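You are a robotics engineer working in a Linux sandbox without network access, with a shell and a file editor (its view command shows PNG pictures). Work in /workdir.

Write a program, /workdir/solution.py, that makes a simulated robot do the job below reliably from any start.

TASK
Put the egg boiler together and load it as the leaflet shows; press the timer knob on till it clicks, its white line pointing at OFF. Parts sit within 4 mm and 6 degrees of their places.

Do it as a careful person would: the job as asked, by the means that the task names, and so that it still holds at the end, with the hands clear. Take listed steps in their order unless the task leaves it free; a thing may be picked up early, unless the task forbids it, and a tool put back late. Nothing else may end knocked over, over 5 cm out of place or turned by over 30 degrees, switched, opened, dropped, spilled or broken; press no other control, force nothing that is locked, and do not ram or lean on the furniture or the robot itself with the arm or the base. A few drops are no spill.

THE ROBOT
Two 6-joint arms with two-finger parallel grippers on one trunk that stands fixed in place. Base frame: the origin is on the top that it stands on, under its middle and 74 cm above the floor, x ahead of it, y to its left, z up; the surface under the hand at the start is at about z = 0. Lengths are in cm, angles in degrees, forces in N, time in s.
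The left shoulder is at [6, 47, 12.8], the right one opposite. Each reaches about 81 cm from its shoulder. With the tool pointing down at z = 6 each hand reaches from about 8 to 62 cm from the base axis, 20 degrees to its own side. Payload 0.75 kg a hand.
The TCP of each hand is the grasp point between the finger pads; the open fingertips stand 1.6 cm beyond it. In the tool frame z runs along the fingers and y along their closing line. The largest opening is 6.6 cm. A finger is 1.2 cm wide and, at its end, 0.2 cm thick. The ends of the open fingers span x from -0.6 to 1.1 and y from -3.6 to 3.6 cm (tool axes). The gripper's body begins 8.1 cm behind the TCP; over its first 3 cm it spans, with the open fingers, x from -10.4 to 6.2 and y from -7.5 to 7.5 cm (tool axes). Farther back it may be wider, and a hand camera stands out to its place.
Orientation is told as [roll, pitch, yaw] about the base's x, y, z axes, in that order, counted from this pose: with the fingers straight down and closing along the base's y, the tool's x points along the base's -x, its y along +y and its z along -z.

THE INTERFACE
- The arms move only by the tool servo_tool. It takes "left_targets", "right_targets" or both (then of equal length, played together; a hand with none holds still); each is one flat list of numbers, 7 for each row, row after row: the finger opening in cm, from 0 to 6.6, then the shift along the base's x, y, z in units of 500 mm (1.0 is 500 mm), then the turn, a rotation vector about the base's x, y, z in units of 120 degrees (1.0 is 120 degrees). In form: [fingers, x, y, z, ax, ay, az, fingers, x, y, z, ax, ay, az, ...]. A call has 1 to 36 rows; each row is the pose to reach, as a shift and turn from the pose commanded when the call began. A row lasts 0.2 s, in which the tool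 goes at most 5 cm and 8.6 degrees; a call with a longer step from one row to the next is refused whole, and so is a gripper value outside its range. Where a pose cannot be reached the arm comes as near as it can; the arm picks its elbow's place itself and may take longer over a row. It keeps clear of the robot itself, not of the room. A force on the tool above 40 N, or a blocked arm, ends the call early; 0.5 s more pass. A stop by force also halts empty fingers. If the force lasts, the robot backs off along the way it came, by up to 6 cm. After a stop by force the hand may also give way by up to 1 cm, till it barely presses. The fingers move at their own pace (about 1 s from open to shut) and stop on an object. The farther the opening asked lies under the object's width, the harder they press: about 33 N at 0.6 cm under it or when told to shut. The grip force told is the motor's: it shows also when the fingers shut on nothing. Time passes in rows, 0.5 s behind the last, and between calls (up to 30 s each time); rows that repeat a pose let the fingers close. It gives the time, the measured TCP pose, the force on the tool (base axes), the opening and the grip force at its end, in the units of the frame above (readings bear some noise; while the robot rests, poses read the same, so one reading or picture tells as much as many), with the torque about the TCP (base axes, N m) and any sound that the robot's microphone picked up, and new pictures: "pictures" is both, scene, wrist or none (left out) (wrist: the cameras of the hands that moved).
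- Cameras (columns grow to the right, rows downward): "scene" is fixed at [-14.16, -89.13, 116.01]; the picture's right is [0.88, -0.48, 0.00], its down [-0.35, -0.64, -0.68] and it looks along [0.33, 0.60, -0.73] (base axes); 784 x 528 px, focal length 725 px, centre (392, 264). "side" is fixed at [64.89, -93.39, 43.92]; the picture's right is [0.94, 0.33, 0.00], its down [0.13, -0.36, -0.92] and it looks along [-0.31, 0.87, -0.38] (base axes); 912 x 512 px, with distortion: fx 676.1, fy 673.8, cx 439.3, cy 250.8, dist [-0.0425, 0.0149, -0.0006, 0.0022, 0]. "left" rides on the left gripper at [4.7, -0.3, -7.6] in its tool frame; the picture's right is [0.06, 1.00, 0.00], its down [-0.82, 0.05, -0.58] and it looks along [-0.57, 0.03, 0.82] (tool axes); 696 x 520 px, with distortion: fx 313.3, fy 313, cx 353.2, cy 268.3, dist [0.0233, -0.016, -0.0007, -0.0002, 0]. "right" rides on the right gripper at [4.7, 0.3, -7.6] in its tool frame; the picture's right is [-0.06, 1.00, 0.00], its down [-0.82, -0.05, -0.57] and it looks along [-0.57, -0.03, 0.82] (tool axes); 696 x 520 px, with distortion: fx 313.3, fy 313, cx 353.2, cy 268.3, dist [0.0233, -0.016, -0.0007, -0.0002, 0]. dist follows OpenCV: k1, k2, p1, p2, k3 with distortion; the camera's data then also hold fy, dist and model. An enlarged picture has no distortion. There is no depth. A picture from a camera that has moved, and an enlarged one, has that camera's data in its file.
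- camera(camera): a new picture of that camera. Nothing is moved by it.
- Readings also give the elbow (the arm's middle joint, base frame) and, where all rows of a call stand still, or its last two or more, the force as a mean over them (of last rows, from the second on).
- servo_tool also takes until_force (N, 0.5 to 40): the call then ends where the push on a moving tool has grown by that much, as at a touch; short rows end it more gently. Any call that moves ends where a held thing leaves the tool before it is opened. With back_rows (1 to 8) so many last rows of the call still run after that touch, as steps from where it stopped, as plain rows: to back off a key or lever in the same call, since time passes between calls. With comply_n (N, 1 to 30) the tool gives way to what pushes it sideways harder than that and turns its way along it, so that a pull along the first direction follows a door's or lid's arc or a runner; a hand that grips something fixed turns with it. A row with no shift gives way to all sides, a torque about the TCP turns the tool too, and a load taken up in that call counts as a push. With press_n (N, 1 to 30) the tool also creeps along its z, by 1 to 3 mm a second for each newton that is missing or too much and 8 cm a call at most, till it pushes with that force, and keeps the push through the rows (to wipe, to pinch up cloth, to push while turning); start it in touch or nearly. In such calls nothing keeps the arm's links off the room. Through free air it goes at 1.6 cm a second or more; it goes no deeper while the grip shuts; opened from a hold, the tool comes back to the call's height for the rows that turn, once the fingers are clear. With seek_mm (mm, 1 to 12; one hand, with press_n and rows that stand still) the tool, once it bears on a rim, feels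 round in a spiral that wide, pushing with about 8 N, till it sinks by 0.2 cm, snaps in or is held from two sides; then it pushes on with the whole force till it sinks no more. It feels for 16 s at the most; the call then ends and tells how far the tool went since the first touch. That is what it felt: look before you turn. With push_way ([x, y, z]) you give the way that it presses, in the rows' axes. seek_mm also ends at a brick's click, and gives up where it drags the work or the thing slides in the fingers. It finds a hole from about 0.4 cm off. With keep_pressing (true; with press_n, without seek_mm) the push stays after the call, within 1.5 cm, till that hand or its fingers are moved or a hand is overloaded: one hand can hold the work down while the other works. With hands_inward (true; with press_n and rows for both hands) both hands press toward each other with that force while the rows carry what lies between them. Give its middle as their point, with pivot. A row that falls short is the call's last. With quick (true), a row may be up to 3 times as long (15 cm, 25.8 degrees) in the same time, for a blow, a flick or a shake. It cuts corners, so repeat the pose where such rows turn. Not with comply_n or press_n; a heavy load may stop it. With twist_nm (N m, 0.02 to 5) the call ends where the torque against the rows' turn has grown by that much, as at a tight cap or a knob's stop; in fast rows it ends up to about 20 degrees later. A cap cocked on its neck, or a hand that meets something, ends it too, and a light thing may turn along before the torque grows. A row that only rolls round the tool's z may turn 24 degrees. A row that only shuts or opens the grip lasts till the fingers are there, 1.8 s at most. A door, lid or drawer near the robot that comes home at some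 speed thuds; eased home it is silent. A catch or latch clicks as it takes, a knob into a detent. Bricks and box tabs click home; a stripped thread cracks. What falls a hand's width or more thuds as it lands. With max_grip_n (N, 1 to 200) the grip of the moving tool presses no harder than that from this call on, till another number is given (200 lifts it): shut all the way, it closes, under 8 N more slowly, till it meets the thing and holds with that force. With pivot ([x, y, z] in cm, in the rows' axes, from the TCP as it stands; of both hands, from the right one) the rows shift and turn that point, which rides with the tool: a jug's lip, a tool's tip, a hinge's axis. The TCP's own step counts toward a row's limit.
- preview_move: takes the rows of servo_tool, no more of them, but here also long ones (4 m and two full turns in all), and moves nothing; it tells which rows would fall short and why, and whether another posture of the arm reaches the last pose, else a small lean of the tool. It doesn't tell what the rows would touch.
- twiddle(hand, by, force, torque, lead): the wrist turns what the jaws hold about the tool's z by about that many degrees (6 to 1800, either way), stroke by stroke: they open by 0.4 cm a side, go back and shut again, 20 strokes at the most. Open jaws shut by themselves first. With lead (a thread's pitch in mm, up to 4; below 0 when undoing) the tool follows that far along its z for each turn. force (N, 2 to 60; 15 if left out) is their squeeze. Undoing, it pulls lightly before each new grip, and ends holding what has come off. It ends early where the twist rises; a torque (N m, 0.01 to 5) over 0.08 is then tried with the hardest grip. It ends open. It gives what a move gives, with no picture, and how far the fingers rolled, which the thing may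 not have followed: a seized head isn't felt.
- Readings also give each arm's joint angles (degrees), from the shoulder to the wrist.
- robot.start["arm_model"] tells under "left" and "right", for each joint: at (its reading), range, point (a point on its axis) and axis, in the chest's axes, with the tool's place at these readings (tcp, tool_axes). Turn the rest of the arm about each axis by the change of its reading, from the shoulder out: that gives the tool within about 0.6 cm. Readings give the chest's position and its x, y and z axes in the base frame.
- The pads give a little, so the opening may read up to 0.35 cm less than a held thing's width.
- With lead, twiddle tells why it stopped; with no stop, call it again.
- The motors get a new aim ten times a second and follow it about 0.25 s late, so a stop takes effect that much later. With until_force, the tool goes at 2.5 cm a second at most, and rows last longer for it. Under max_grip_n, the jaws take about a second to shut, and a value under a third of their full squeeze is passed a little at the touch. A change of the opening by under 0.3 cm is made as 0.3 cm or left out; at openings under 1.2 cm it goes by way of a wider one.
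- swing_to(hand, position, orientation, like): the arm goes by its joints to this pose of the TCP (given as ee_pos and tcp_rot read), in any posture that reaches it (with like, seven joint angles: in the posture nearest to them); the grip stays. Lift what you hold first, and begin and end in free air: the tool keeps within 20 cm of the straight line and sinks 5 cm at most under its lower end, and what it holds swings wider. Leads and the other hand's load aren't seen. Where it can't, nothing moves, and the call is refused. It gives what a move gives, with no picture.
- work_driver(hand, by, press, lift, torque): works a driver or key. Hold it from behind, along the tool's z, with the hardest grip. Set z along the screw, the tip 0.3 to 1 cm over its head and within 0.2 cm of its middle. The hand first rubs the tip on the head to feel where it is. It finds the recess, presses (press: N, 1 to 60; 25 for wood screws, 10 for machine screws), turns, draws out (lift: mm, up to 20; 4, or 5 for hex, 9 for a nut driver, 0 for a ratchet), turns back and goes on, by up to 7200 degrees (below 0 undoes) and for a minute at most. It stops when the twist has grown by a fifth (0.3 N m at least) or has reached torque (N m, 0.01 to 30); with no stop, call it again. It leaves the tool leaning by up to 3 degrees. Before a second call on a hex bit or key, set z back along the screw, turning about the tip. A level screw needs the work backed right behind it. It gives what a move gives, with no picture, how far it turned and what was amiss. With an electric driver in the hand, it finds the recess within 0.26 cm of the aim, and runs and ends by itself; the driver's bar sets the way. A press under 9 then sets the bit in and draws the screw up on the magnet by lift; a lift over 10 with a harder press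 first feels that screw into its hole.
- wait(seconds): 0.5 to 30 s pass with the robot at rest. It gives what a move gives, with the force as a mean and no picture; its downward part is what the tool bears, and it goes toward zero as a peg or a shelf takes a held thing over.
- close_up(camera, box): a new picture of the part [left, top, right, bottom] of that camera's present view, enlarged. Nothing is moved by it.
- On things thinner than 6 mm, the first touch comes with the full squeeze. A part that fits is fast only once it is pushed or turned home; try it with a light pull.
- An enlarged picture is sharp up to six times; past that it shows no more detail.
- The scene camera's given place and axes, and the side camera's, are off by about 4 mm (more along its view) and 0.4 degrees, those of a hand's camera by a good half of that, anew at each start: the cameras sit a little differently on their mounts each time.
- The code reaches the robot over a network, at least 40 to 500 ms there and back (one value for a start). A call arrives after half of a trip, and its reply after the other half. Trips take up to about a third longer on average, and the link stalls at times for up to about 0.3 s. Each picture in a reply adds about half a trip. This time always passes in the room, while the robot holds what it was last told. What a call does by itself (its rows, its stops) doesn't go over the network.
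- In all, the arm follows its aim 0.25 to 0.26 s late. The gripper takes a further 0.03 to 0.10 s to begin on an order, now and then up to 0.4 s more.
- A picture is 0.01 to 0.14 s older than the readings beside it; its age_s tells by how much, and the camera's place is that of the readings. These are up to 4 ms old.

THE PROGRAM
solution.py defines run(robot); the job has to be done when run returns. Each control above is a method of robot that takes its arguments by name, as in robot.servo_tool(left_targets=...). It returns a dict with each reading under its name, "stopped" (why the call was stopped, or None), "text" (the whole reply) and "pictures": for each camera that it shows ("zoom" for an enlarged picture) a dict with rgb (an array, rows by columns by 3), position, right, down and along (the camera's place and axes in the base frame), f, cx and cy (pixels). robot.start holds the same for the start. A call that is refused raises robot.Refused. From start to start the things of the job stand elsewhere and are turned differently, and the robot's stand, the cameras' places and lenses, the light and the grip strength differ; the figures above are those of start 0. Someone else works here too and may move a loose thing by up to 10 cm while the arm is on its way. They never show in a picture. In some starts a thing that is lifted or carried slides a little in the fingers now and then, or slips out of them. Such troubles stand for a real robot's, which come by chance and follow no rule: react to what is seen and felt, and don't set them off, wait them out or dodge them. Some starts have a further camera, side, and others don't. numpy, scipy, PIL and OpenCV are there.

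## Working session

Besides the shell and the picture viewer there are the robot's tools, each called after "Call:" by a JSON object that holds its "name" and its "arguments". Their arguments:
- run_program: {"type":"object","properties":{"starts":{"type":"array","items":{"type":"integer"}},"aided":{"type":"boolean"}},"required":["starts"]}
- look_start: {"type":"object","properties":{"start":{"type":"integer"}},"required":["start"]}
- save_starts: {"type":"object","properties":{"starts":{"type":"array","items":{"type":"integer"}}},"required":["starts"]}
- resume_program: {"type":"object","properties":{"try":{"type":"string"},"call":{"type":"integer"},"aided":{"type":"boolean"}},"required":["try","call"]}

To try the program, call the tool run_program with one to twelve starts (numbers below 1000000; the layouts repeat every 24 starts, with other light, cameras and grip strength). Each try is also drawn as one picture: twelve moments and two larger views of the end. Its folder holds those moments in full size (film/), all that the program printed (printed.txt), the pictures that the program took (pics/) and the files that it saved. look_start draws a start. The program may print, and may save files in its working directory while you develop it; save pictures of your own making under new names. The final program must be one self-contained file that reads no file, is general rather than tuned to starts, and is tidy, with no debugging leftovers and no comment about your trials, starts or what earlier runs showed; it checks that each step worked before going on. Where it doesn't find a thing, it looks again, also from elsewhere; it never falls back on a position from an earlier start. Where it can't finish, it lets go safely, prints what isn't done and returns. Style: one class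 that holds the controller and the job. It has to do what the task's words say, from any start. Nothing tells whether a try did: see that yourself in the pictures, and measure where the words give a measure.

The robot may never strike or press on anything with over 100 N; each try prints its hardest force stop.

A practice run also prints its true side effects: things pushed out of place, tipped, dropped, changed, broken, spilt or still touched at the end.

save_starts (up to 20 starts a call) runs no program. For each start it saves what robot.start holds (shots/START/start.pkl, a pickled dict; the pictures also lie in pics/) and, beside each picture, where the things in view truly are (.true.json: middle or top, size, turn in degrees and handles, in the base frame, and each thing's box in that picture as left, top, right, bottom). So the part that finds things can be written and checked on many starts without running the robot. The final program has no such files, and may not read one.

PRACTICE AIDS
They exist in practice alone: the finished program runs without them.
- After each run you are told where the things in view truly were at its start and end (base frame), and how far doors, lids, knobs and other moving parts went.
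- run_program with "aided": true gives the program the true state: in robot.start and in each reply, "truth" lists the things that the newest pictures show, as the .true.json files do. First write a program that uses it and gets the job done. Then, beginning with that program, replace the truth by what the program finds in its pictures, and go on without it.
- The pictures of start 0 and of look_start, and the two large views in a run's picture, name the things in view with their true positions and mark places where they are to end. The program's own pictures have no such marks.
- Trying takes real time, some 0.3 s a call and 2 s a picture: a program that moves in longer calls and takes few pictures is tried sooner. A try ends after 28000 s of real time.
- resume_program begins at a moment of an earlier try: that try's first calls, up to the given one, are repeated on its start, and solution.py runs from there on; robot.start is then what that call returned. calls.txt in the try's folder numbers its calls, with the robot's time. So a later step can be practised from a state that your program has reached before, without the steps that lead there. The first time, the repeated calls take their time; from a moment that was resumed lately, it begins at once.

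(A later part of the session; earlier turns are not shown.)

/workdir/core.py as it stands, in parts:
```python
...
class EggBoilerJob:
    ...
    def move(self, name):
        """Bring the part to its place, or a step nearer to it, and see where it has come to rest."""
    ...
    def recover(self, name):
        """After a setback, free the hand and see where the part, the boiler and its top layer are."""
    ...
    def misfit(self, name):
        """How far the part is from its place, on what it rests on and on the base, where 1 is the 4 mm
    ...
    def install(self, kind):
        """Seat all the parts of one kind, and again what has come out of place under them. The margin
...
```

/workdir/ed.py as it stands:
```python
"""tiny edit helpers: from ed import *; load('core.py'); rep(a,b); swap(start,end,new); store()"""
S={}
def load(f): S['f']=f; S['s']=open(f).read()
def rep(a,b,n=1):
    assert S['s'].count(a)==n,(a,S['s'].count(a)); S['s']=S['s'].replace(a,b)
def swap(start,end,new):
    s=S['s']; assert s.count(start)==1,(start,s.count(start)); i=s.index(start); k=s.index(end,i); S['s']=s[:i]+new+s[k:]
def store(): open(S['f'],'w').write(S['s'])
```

```bash
cd /workdir && sed -n '/DROP cup 1/,$p' runs/036_start117/printed.txt | grep -E "find|Trying|ROUTE|RIGHT" | cut -c1-60,61-260 | awk '{print substr($0,1,70) " ... " substr($0,length($0)-50)}' | head -40
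```

```text
Trying again: dropped. ... Trying again: dropped.
[559 z224] find left 224 cup 1 False [0.16, 0.4, 0.5, 0.25, 0.34, 0.35 ... 5, 0.58, 0.13, 0.11, 0.44, 0.32, 0.24, 0.32, 0.26] 
[561 z225] find left 225 cup 1 False [0.32, None, 0.23, 0.26, 0.31, 0. ... .28, 0.48, 0.2, 0.0, 0.19, 0.35, 0.21, None, None] 
[563 z226] find left 226 cup 1 True [0.73, 0.63, 0.64, 0.2, 0.57, 0.37 ... 7, 0.42, 0.31] err [-1.    1.5   0.59] tilt 3.7/180
[564 z227] find left 227 cup 1 False [0.37, 0.11, 0.13]  ... z227] find left 227 cup 1 False [0.37, 0.11, 0.13] 
[568 z228] find left 228 cup 1 False [0.52, 0.0, 0.0, 0.14, 0.43, 0.25 ... 0.18, 0.0, 0.34, 0.06, 0.35, 0.09, 0.4, None, 0.0] 
[570 z229] find left 229 cup 1 False [0.3, 0.54, 0.23, 0.33, 0.36, 0.3 ... .1, 0.44, 0.23, None, None, None, 0.0, None, 0.13] 
[572 z230] find left 230 cup 1 False [0.15, 0.35, 0.3, 0.27, 0.35, 0.5 ... 27, 0.35, 0.52, 0.2, 0.19, 0.34, 0.19, 0.64, 0.51] 
[574 z231] find left 231 cup 1 False [0.15, 0.48, 0.28, 0.21, 0.39, 0. ... 1, 0.39, 0.19, 0.13, 0.18, 0.21, 0.15, 0.19, 0.18] 
[576 z232] find left 232 cup 1 False [0.28, 0.32, 0.3, 0.14, 0.25, 0.4 ... 0.14, 0.25, 0.44, 0.14, 0.4, 0.2, None, 0.2, None] 
[578 z233] find left 233 cup 1 True [0.68, 0.34, None, 0.26, 0.24, Non ... 7, 0.33, 0.34] err [-1.56  2.59  0.75] tilt 5.0/180
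[579 z234] find left 234 cup 1 False [0.31, 0.15, 0.22]  ... z234] find left 234 cup 1 False [0.31, 0.15, 0.22] 
[582 z235] find right235 cup 1 False [0.14, 0.32, 0.35, 0.14, 0.46, 0. ... .12, 0.19, 0.3, 0.18, 0.55, None, 0.2, 0.19, None] 
[584 z236] find right236 cup 1 True [0.71, 0.78, 0.59, 0.76, 0.73, 0.6 ... 17, 0.37, 0.2] err [-1.57 -0.27  0.35] tilt 5.1/180
[585 z237] find right237 cup 1 False [0.42, 0.09, 0.16]  ... z237] find right237 cup 1 False [0.42, 0.09, 0.16] 
[587 z238] find right238 cup 1 False [0.29, 0.55, 0.42, 0.29, 0.24, 0. ... 29, 0.24, 0.33, 0.24, 0.51, 0.4, 0.15, 0.49, 0.31] 
[589 z239] find right239 cup 1 False [0.25, 0.28, 0.34, 0.29, 0.31, 0. ... 9, 0.31, 0.42, 0.19, 0.15, 0.29, 0.21, 0.38, 0.21] 
[591 z240] find right240 cup 1 True [0.82, 0.61, 0.54, 0.23, 0.32, 0.2 ... 28, 0.25, 0.2] err [-1.54 -0.19  0.23] tilt 7.0/180
[592 z241] find right241 cup 1 False [0.36, 0.37, 0.09]  ... z241] find right241 cup 1 False [0.36, 0.37, 0.09] 
[594 z242] find right242 cup 1 True [0.56, 0.33, 0.65, 0.18, 0.23, 0.3 ... .1, 0.0, 0.12] err [-0.44 -0.42 -0.43] tilt 6.0/180
Trying again: the cup 1 is nowhere to be seen. ... Trying again: the cup 1 is nowhere to be seen.
[598 z244] find left 244 cup 1 False [None, None, 0.46, None, None, No ... 5, 0.25, 0.25, 0.06, 0.31, 0.21, 0.46, 0.24, 0.19] 
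[600 z245] find left 245 cup 1 False [None, None, None, None, 0.38, No ... 24, 0.34, 0.19, 0.15, 0.21, 0.17, 0.1, None, 0.15] 
[602 z246] find left 246 cup 1 False [0.13, 0.12, 0.48, 0.18, 0.41, 0. ... .18, 0.41, 0.34, 0.2, 0.53, 0.22, 0.1, 0.43, 0.44] 
[604 z247] find left 247 cup 1 True [0.69, 0.62, 0.6, None, None, None ... 0, 0.24, 0.37] err [-0.42  3.36  0.72] tilt 7.3/180
[605 z248] find left 248 cup 1 False [0.31, 0.09, 0.22]  ... z248] find left 248 cup 1 False [0.31, 0.09, 0.22] 
[607 z249] find left 249 cup 1 True [0.7, 0.58, 0.67, None, 0.0, 0.42, ... 46, None, 0.0] err [-0.94  2.93  0.69] tilt 6.1/180
[608 z250] find left 250 cup 1 False [0.33, 0.17, 0.17]  ... z250] find left 250 cup 1 False [0.33, 0.17, 0.17] 
[610 z251] find left 251 cup 1 True [0.55, 0.47, 0.6, 0.45, 0.0, 0.0,  ... 0.28, 0.44] err [ -7.96 -11.21  13.21] tilt 5.7/180
[614 z253] find right253 cup 1 True [0.67, 0.6, 0.68, None, None, None ... 16, 0.21, 0.0] err [-0.31 -0.15 -0.63] tilt 8.0/180
[617 z255] find right255 cup 1 False [None, None, None, None, 0.0, Non ... .35, None, None, 0.15, 0.0, 0.0, 0.24, 0.23, 0.22] 
[619 z256] find right256 cup 1 False [0.29, 0.44, 0.42, 0.24, 0.46, 0. ... 24, 0.46, 0.35, 0.2, 0.33, 0.31, 0.23, 0.35, 0.27] 
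[621 z257] find right257 cup 1 True [0.7, 0.82, 0.86, None, None, None ... .19, 0.0, 0.1] err [-0.26 -1.89  0.37] tilt 9.6/180
[624 z259] find right259 cup 1 True [0.58, 0.64, 0.61, None, None, Non ... 0, None, 0.23] err [-1.18 -1.6   0.48] tilt 3.7/180
[625 z260] find right260 cup 1 False [0.36, 0.08, 0.09]  ... z260] find right260 cup 1 False [0.36, 0.08, 0.09] 
[627 z261] find right261 cup 2 True [0.59, 0.32, 0.1, 0.54] err [-0.2  ... 32, 0.1, 0.54] err [-0.2  -0.81 -0.23] tilt 0.1/180
[628 z262] find right261 cup 1 True [0.61, 0.5, 0.5, 0.32, 0.22, 0.21, ... 1, 0.22, 0.23] err [-0.23 -0.36 -0.41] tilt 7.7/180
Trying again: the cup 1 is nowhere to be seen. ... Trying again: the cup 1 is nowhere to be seen.
[633 z265] find left 265 cup 1 False [0.26, 0.47, 0.15, 0.39, 0.27, 0. ... .22, 0.26, 0.24, 0.1, 0.22, 0.24, 0.1, 0.27, 0.18] 
[635 z266] find left 266 cup 1 False [None, None, None, 0.29, 0.57, 0. ... 24, 0.42, 0.36, 0.12, 0.32, 0.4, 0.08, 0.22, 0.25] 
```

```bash
cd /workdir && ls runs/036_start97/*.pkl && cat > solution.py <<'E'
import sys; sys.path.insert(0,"/workdir"); import dev
def main(job):
    job.done.discard('cup rack'); job.tried=[]
    try: job.move('cup rack')
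    except RuntimeError as e: print('SETBACK',e); job.recover('cup rack')
    job.log('MISFITS',[(n,round(job.misfit(n),2)) for n in ('cup rack','cup 1','cup 2')])
    job.install('cup'); job.run()
def run(robot): dev.go(robot,dev.Dev,main,resume=('036_start97',527))
E
```

```text
runs/036_start97/ck_130.pkl
runs/036_start97/ck_157.pkl
runs/036_start97/ck_187.pkl
runs/036_start97/ck_311.pkl
runs/036_start97/ck_362.pkl
runs/036_start97/ck_389.pkl
runs/036_start97/ck_48.pkl
runs/036_start97/ck_527.pkl
runs/036_start97/rec.pkl
```

Call:
{"name": "resume_program", "arguments": {"try": "036_start97", "call": 527, "aided": true}}

```text
start 97: the program ran to its end; ended at 964 s after 31 calls; force stops 0; side effects: none; picture: runs/037_start97/film.png
truly, at the start (base frame, cm): egg boiler base middle [37.0, 0.0, 3.9], turned -90.0 degrees; water dish middle [27.8, -35.3, 1.6], turned 160.0 degrees; red egg rack middle [30.6, 19.9, 3.4], turned -94.0 degrees; white egg middle [18.9, 42.4, 2.9], turned -30.0 degrees; white egg middle [31.9, 40.4, 4.3], turned -90.0 degrees; white egg middle [17.6, 16.5, 2.9], turned -104.0 degrees; white egg middle [31.9, 33.6, 4.3], turned -90.0 degrees; steam ring middle [51.5, 41.7, 4.0], turned -95.0 degrees; white cup rack middle [29.3, -19.8, 3.1], turned -90.0 degrees; poaching cup middle [43.5, 21.0, 2.2], turned -90.0 degrees; poaching cup middle [50.0, 15.5, 2.2], turned -90.0 degrees; boiler lid middle [51.2, -31.7, 5.0], turned 97.0 degrees; timer knob middle [51.3, 3.4, 0.9], turned 2.0 degrees; red napkin middle [30.8, -57.2, 2.1], its own corners [[31.3, -55.2, 0.1], [40.4, -59.6, 0.2], [37.1, -49.0, 0.1], [20.7, -53.4, 0.1]], 33% lying open; green drying board middle [37.5, -28.0, 0.4], turned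 -90.0 degrees; green drying board middle [37.5, 28.0, 1.2], turned -90.0 degrees
truly, at the end (base frame, cm): egg boiler base middle [37.0, 0.1, 3.9], turned -91.0 degrees; water dish middle [39.5, 0.1, 4.8], turned 130.0 degrees; red egg rack middle [39.5, -0.1, 9.6], turned -90.0 degrees; white egg middle [36.4, 3.0, 9.2], turned 140.0 degrees; white egg middle [42.6, 3.0, 9.2], turned -160.0 degrees; white egg middle [42.6, -3.2, 9.1], turned -150.0 degrees; white egg middle [36.4, -3.2, 9.1], turned 120.0 degrees; steam ring middle [39.6, 0.1, 10.4], turned 168.0 degrees; white cup rack middle [39.7, 0.2, 15.3], turned -90.0 degrees; poaching cup middle [39.7, 4.2, 13.6], turned 17.0 degrees; poaching cup middle [39.6, -3.9, 13.6], turned -132.0 degrees; boiler lid middle [51.2, -31.7, 5.0], turned 97.0 degrees; timer knob middle [28.7, 0.1, 3.9], turned -91.0 degrees; green drying board middle [37.5, -28.0, 0.4], turned -90.0 degrees; green drying board middle [37.5, 28.0, 1.2], turned -90.0 degrees; egg boiler leaflet middle [65.6, 6.8, 13.3], turned -89.0 degrees
~~~~~~~~~~~~~^^^^^
  File "solution.py", line 7, in main
    job.install('cup'); job.run()
    ~~~~~~~~~~~^^^^^^^
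  File "/workdir/dev.py", line 120, in install
    if CK: pickle.dump(d,open('ck_%d.pkl'%n,'wb'))
           ~~~~~~~~~~~^^^^^^^^^^^^^^^^^^^^^^^^^^^^
AttributeError: Can't get local object 'go.<locals>.<lambda>'
offsets {'left': array([-0.11, -0.08,  0.27,  2.01,  0.53, -1.14]), 'right': array([-0.09, -0.01, -0.56,  1.67, -0.56,  1.31])}
real 106 s {'servo_tool': 87, 'close_up': 16}
```

```bash
cd /workdir && grep -vE "travel|track .* base" runs/037_start97/printed.txt | cut -c1-190 | head -70; diff core.py core_v13.py | head -60
```

```text
[527 z-1] MOVE cup rack
[527 z-1] ROUTE cup rack left z [ 0.26 -0.29 -0.92] y [ 0.73  0.68 -0.01]  [39.46  0.49 15.33]
[529 z0] track left 0 cup 1 True [0.9] err [ 0.15  0.41 -0.02] tilt 1.0/0
[529 z0] track left 0 cup 2 True [0.9] err [ 0.14  0.47 -0.13] tilt 1.4/0
[529 z0] track left 0 cup rack True [0.9] err [0.05 0.5  0.04] tilt 0.7/0 yaw -0.6
[529 z0]   placed: cup rack in base [ 0.25  0.01 13.05] turn [   0.32    0.62 -177.34]
[530 z0] glide (0.25,) [2.17 0.09] left [-0.07  0.02  0.09] [-0.09 -0.01 -0.25] F [0.6, -2.4, 4.4]
[531 z1] track left 1 cup 1 True [0.91] err [0.13 0.43 0.02] tilt 1.0/0
[531 z1] track left 1 cup 2 True [0.92] err [ 0.13  0.5  -0.1 ] tilt 1.1/0
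[531 z1] track left 1 cup rack True [0.92] err [0.03 0.5  0.06] tilt 0.5/0 yaw -0.5
[531 z1]   placed: cup rack in base [ 0.26 -0.   13.08] turn [   0.3     0.4  -177.31]
[534 z1] glide () [1.59 0.17 0.16 0.08] left [-0.01 -0.    0.13] [-0.27  0.03  0.36] F [3.9, -4.7, -2.3]
[535 z1] fingers (0, 200) 1.42 33.0
[536 z1] glide (1,) [1.8  0.07] left [0.01 0.01 0.1 ] [-0.29 -0.16  0.35] F [-10.2, 14.9, -7.0]
[537 z2] track left 2 cup rack True [0.69] err [0.08 0.5  0.1 ] tilt 0.2/0 yaw -0.8
[537 z2]   in hand: shift [ 0.03 -0.01 -0.04] turn [-0.28  0.01 -0.28] | cup rack in base [ 0.31 -0.12 16.12] turn [   0.11   -0.61 -177.61]
[539 z3] track left 3 cup rack True [0.63, 0.61] err [0.04 0.55 0.1 ] tilt 0.4/0 yaw -0.0
[540 z4] track right4 ring True [0.66] err [ 0.13  0.42 -0.02] tilt 0.1/0
[540 z4] track right4 cup rack True [0.52, 0.51] err [0.06 0.37 0.08] tilt 0.2/0 yaw -0.2
[540 z4]   in hand: shift [ 0.02 -0.03 -0.04] turn [-0.33  0.01 -0.11] | cup rack in base [-0.18  0.13 16.4 ] turn [   0.01    0.   -179.96] TRUE [-0.3   0.05 18.6 ] tilt 0 yaw 1.0
[541 z4] glide (0.3, 1, 0.6) [0.72] left [-0.11 -0.06  0.13] [-0.09  0.03  0.12] F [11.7, -16.8, 3.4]
[542 z5] track left 5 cup rack True [0.61, 0.45] err [0.02 0.41 0.15] tilt 0.2/0 yaw -0.3
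[543 z6] track right6 ring True [0.69] err [ 0.12  0.42 -0.02] tilt 0.1/0
[543 z6] track right6 cup rack True [0.57, 0.55] err [-0.01  0.37  0.15] tilt 0.2/0 yaw -0.4
[543 z6]   in hand: shift [ 0.02 -0.03 -0.04] turn [-0.32 -0.02 -0.07] | cup rack in base [-0.02 -0.07 15.17] turn [  0.1    0.09 179.83] TRUE [-0.2  -0.15 17.3 ] tilt 0 yaw 1.0
[548 z6] glide (0.1, 5, 0.6) [0.53 0.14 0.16 0.15 0.19] left [ 0.11 -0.04 -0.07] [-0.05 -0.06  0.2 ] F [-9.4, 14.4, -5.3]
[549 z6] glide (0, 1, 0.6) [0.74] left [ 0.03 -0.02 -0.06] [ 0.03  0.02 -0.22] F [1.5, -1.2, 3.1]
[550 z7] track left 7 ring True [0.46] err [ 0.24  0.5  -0.02] tilt 0.1/0
[550 z7] track left 7 cup 1 True [0.9] err [-0.2   0.24  0.06] tilt 0.6/0
[550 z7] track left 7 cup 2 True [0.91] err [-0.22  0.27  0.01] tilt 1.1/0
[550 z7] track left 7 cup rack True [0.91] err [-0.28  0.28  0.07] tilt 0.6/0 yaw -0.0
[551 z8] track right8 ring True [0.58] err [ 0.13  0.44 -0.02] tilt 0.1/0
[551 z8] track right8 cup 1 True [0.55, 0.93] err [ 0.24  0.58 -0.18] tilt 0.4/0
[551 z8] track right8 cup 2 True [0.01, 0.92] err [-0.06  0.15  0.29] tilt 2.0/0
[551 z8] track right8 cup rack True [0.01, 0.92] err [-0.38  0.22  0.17] tilt 0.7/0 yaw -0.0
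[551 z8]   in hand: shift [ 0.04 -0.03  0.01] turn [-0.08 -0.06 -0.09] | cup rack in base [ 0.47  0.19 13.19] turn [   0.47    0.51 -179.84] TRUE [-0.1  -0.05 15.3 ] tilt 0 yaw 1.0
[553 z8] glide (0.15, 2, 0.6) [0.48 0.29] left [ 0.19  0.11 -0.04] [-0.07 -0.26  0.21] F [-10.4, 10.9, -6.4]
[554 z8] fingers (4,) 4.03 0.1
[555 z8] glide (1, 2) [2.71 0.3 ] left [-0.28 -0.1  -0.09] [ 0.01  0.15 -0.11] F [0.9, -0.8, -6.4]
[557 z9] track left 9 ring True [0.7] err [ 0.04  0.48 -0.02] tilt 0.1/0
[557 z9] track left 9 cup 1 True [0.89] err [ 0.14  0.33 -0.13] tilt 1.1/0
[557 z9] track left 9 cup 2 True [0.92] err [ 0.18  0.44 -0.34] tilt 1.6/0
[557 z9] track left 9 cup rack True [0.92] err [-0.31  0.13 -0.09] tilt 1.7/0 yaw -0.5
[558 z10] track right10 ring True [0.57] err [ 0.1   0.44 -0.03] tilt 0.1/0
[558 z10] track right10 cup rack True [0.93] err [-0.28  0.17  0.03] tilt 0.9/0 yaw -1.4
[558 z10]   placed: cup rack in base [ 0.28  0.14 13.05] turn [ -0.98  -0.71 178.74] misfit 1.02 TRUE [-0.2  -0.15 15.3 ] tilt 0 yaw 1.0
[558 z10] MISFITS [('cup rack', np.float64(1.02)), ('cup 1', np.float64(1.3)), ('cup 2', np.float64(1.16))]
Traceback (most recent call last):
  File "/workdir/dev.py", line 133, in go
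    try: (main or cls.run)(job)
         ~~~~~~~~~~~~~~~~~^^^^^
  File "solution.py", line 7, in main
    job.install('cup'); job.run()
    ~~~~~~~~~~~^^^^^^^
  File "/workdir/dev.py", line 120, in install
    if CK: pickle.dump(d,open('ck_%d.pkl'%n,'wb'))
           ~~~~~~~~~~~^^^^^^^^^^^^^^^^^^^^^^^^^^^^
AttributeError: Can't get local object 'go.<locals>.<lambda>'
offsets {'left': array([-0.11, -0.08,  0.27,  2.01,  0.53, -1.14]), 'right': array([-0.09, -0.01, -0.56,  1.67, -0.56,  1.31])}
real 106 s {'servo_tool': 87, 'close_up': 16}
                                                                                                                                                                                              
643,645d642
<         if seen is None and "rack" in name:  # a full rack shows by what it bears
<             shares = [self.track(view, load) for load in self.known() if self.parent[load] == name]
<             return max((share for share in shares if share is not None), default=None)
751a749
>         twins = [other for other in self.known() if kind_of(other) == kind_of(name)]
759c757
<                 if turns and closely and support or "rack" in name and spot[2]:  # a seated rack's rim is hidden
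---
>                 if turns and closely and support:
766c764,765
<                 if support > best[0] and self.shown(view, name, closely) > .7 and not self.clashes(name):
---
>                 if (support > best[0] and self.shown(view, name, closely) > .7
>                         and not any(norm(self.middle(name) - self.middle(twin)) < 3 for twin in twins)):
773,781d771
<     def clashes(self, name):
<         """Whether the part would be where another of its kind is or, if it has been handled, inside the base."""
<         twins = [other for other in self.known() if kind_of(other) == kind_of(name) and other != name]
<         clash = any(norm(self.middle(name) - self.middle(twin)) < 3 for twin in twins)
<         if name in self.begun and "base" in self.local and not self.parent[name]:
<             points = moved(inv(self.pose("base")), np.r_[self.hull(name), self.middle(name)[None]])
<             clash |= any(distance(body, points).min() < -.6 for body in SHAPES["base"]["solids"])
<         return clash
< 
1452c1442
<         or 6 degrees that are allowed. A rack's holes count too, until its load is in place."""
---
>         or 6 degrees that are allowed. A rack's holes count too."""
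1460,1461c1450,1451
<         load = name.split()[0]
<         if "rack" in name and max(map(self.misfit, parts_of(load))) > 1:
---
>         if "rack" in name:
>             load = name.split()[0]
```

```bash
cd /workdir && cat > /tmp/e.py <<'E'
import sys; sys.path.insert(0,'/workdir')
from ed import *
load('core.py')
rep('''        if seen is None and "rack" in name:  # a full rack shows by what it bears
''','''        if seen is None and "rack" in name and name not in self.done:  # a full rack shows by what it bears
''')
store()
E
python /tmp/e.py && cp core.py core_v14.py && cp core.py solution.py && cp core.py sol_038.py && awk 'length>120' solution.py | wc -l && python -m py_compile solution.py && grep -nE "^import|^from|open\(|pickle|truth" solution.py
```

```text
0
8:import heapq
9:import re
10:from collections import Counter, namedtuple
11:from contextlib import suppress
12:from functools import lru_cache, partial
14:import cv2
15:import numpy as np
16:from scipy.spatial import ConvexHull
17:from scipy.spatial.transform import Rotation
```

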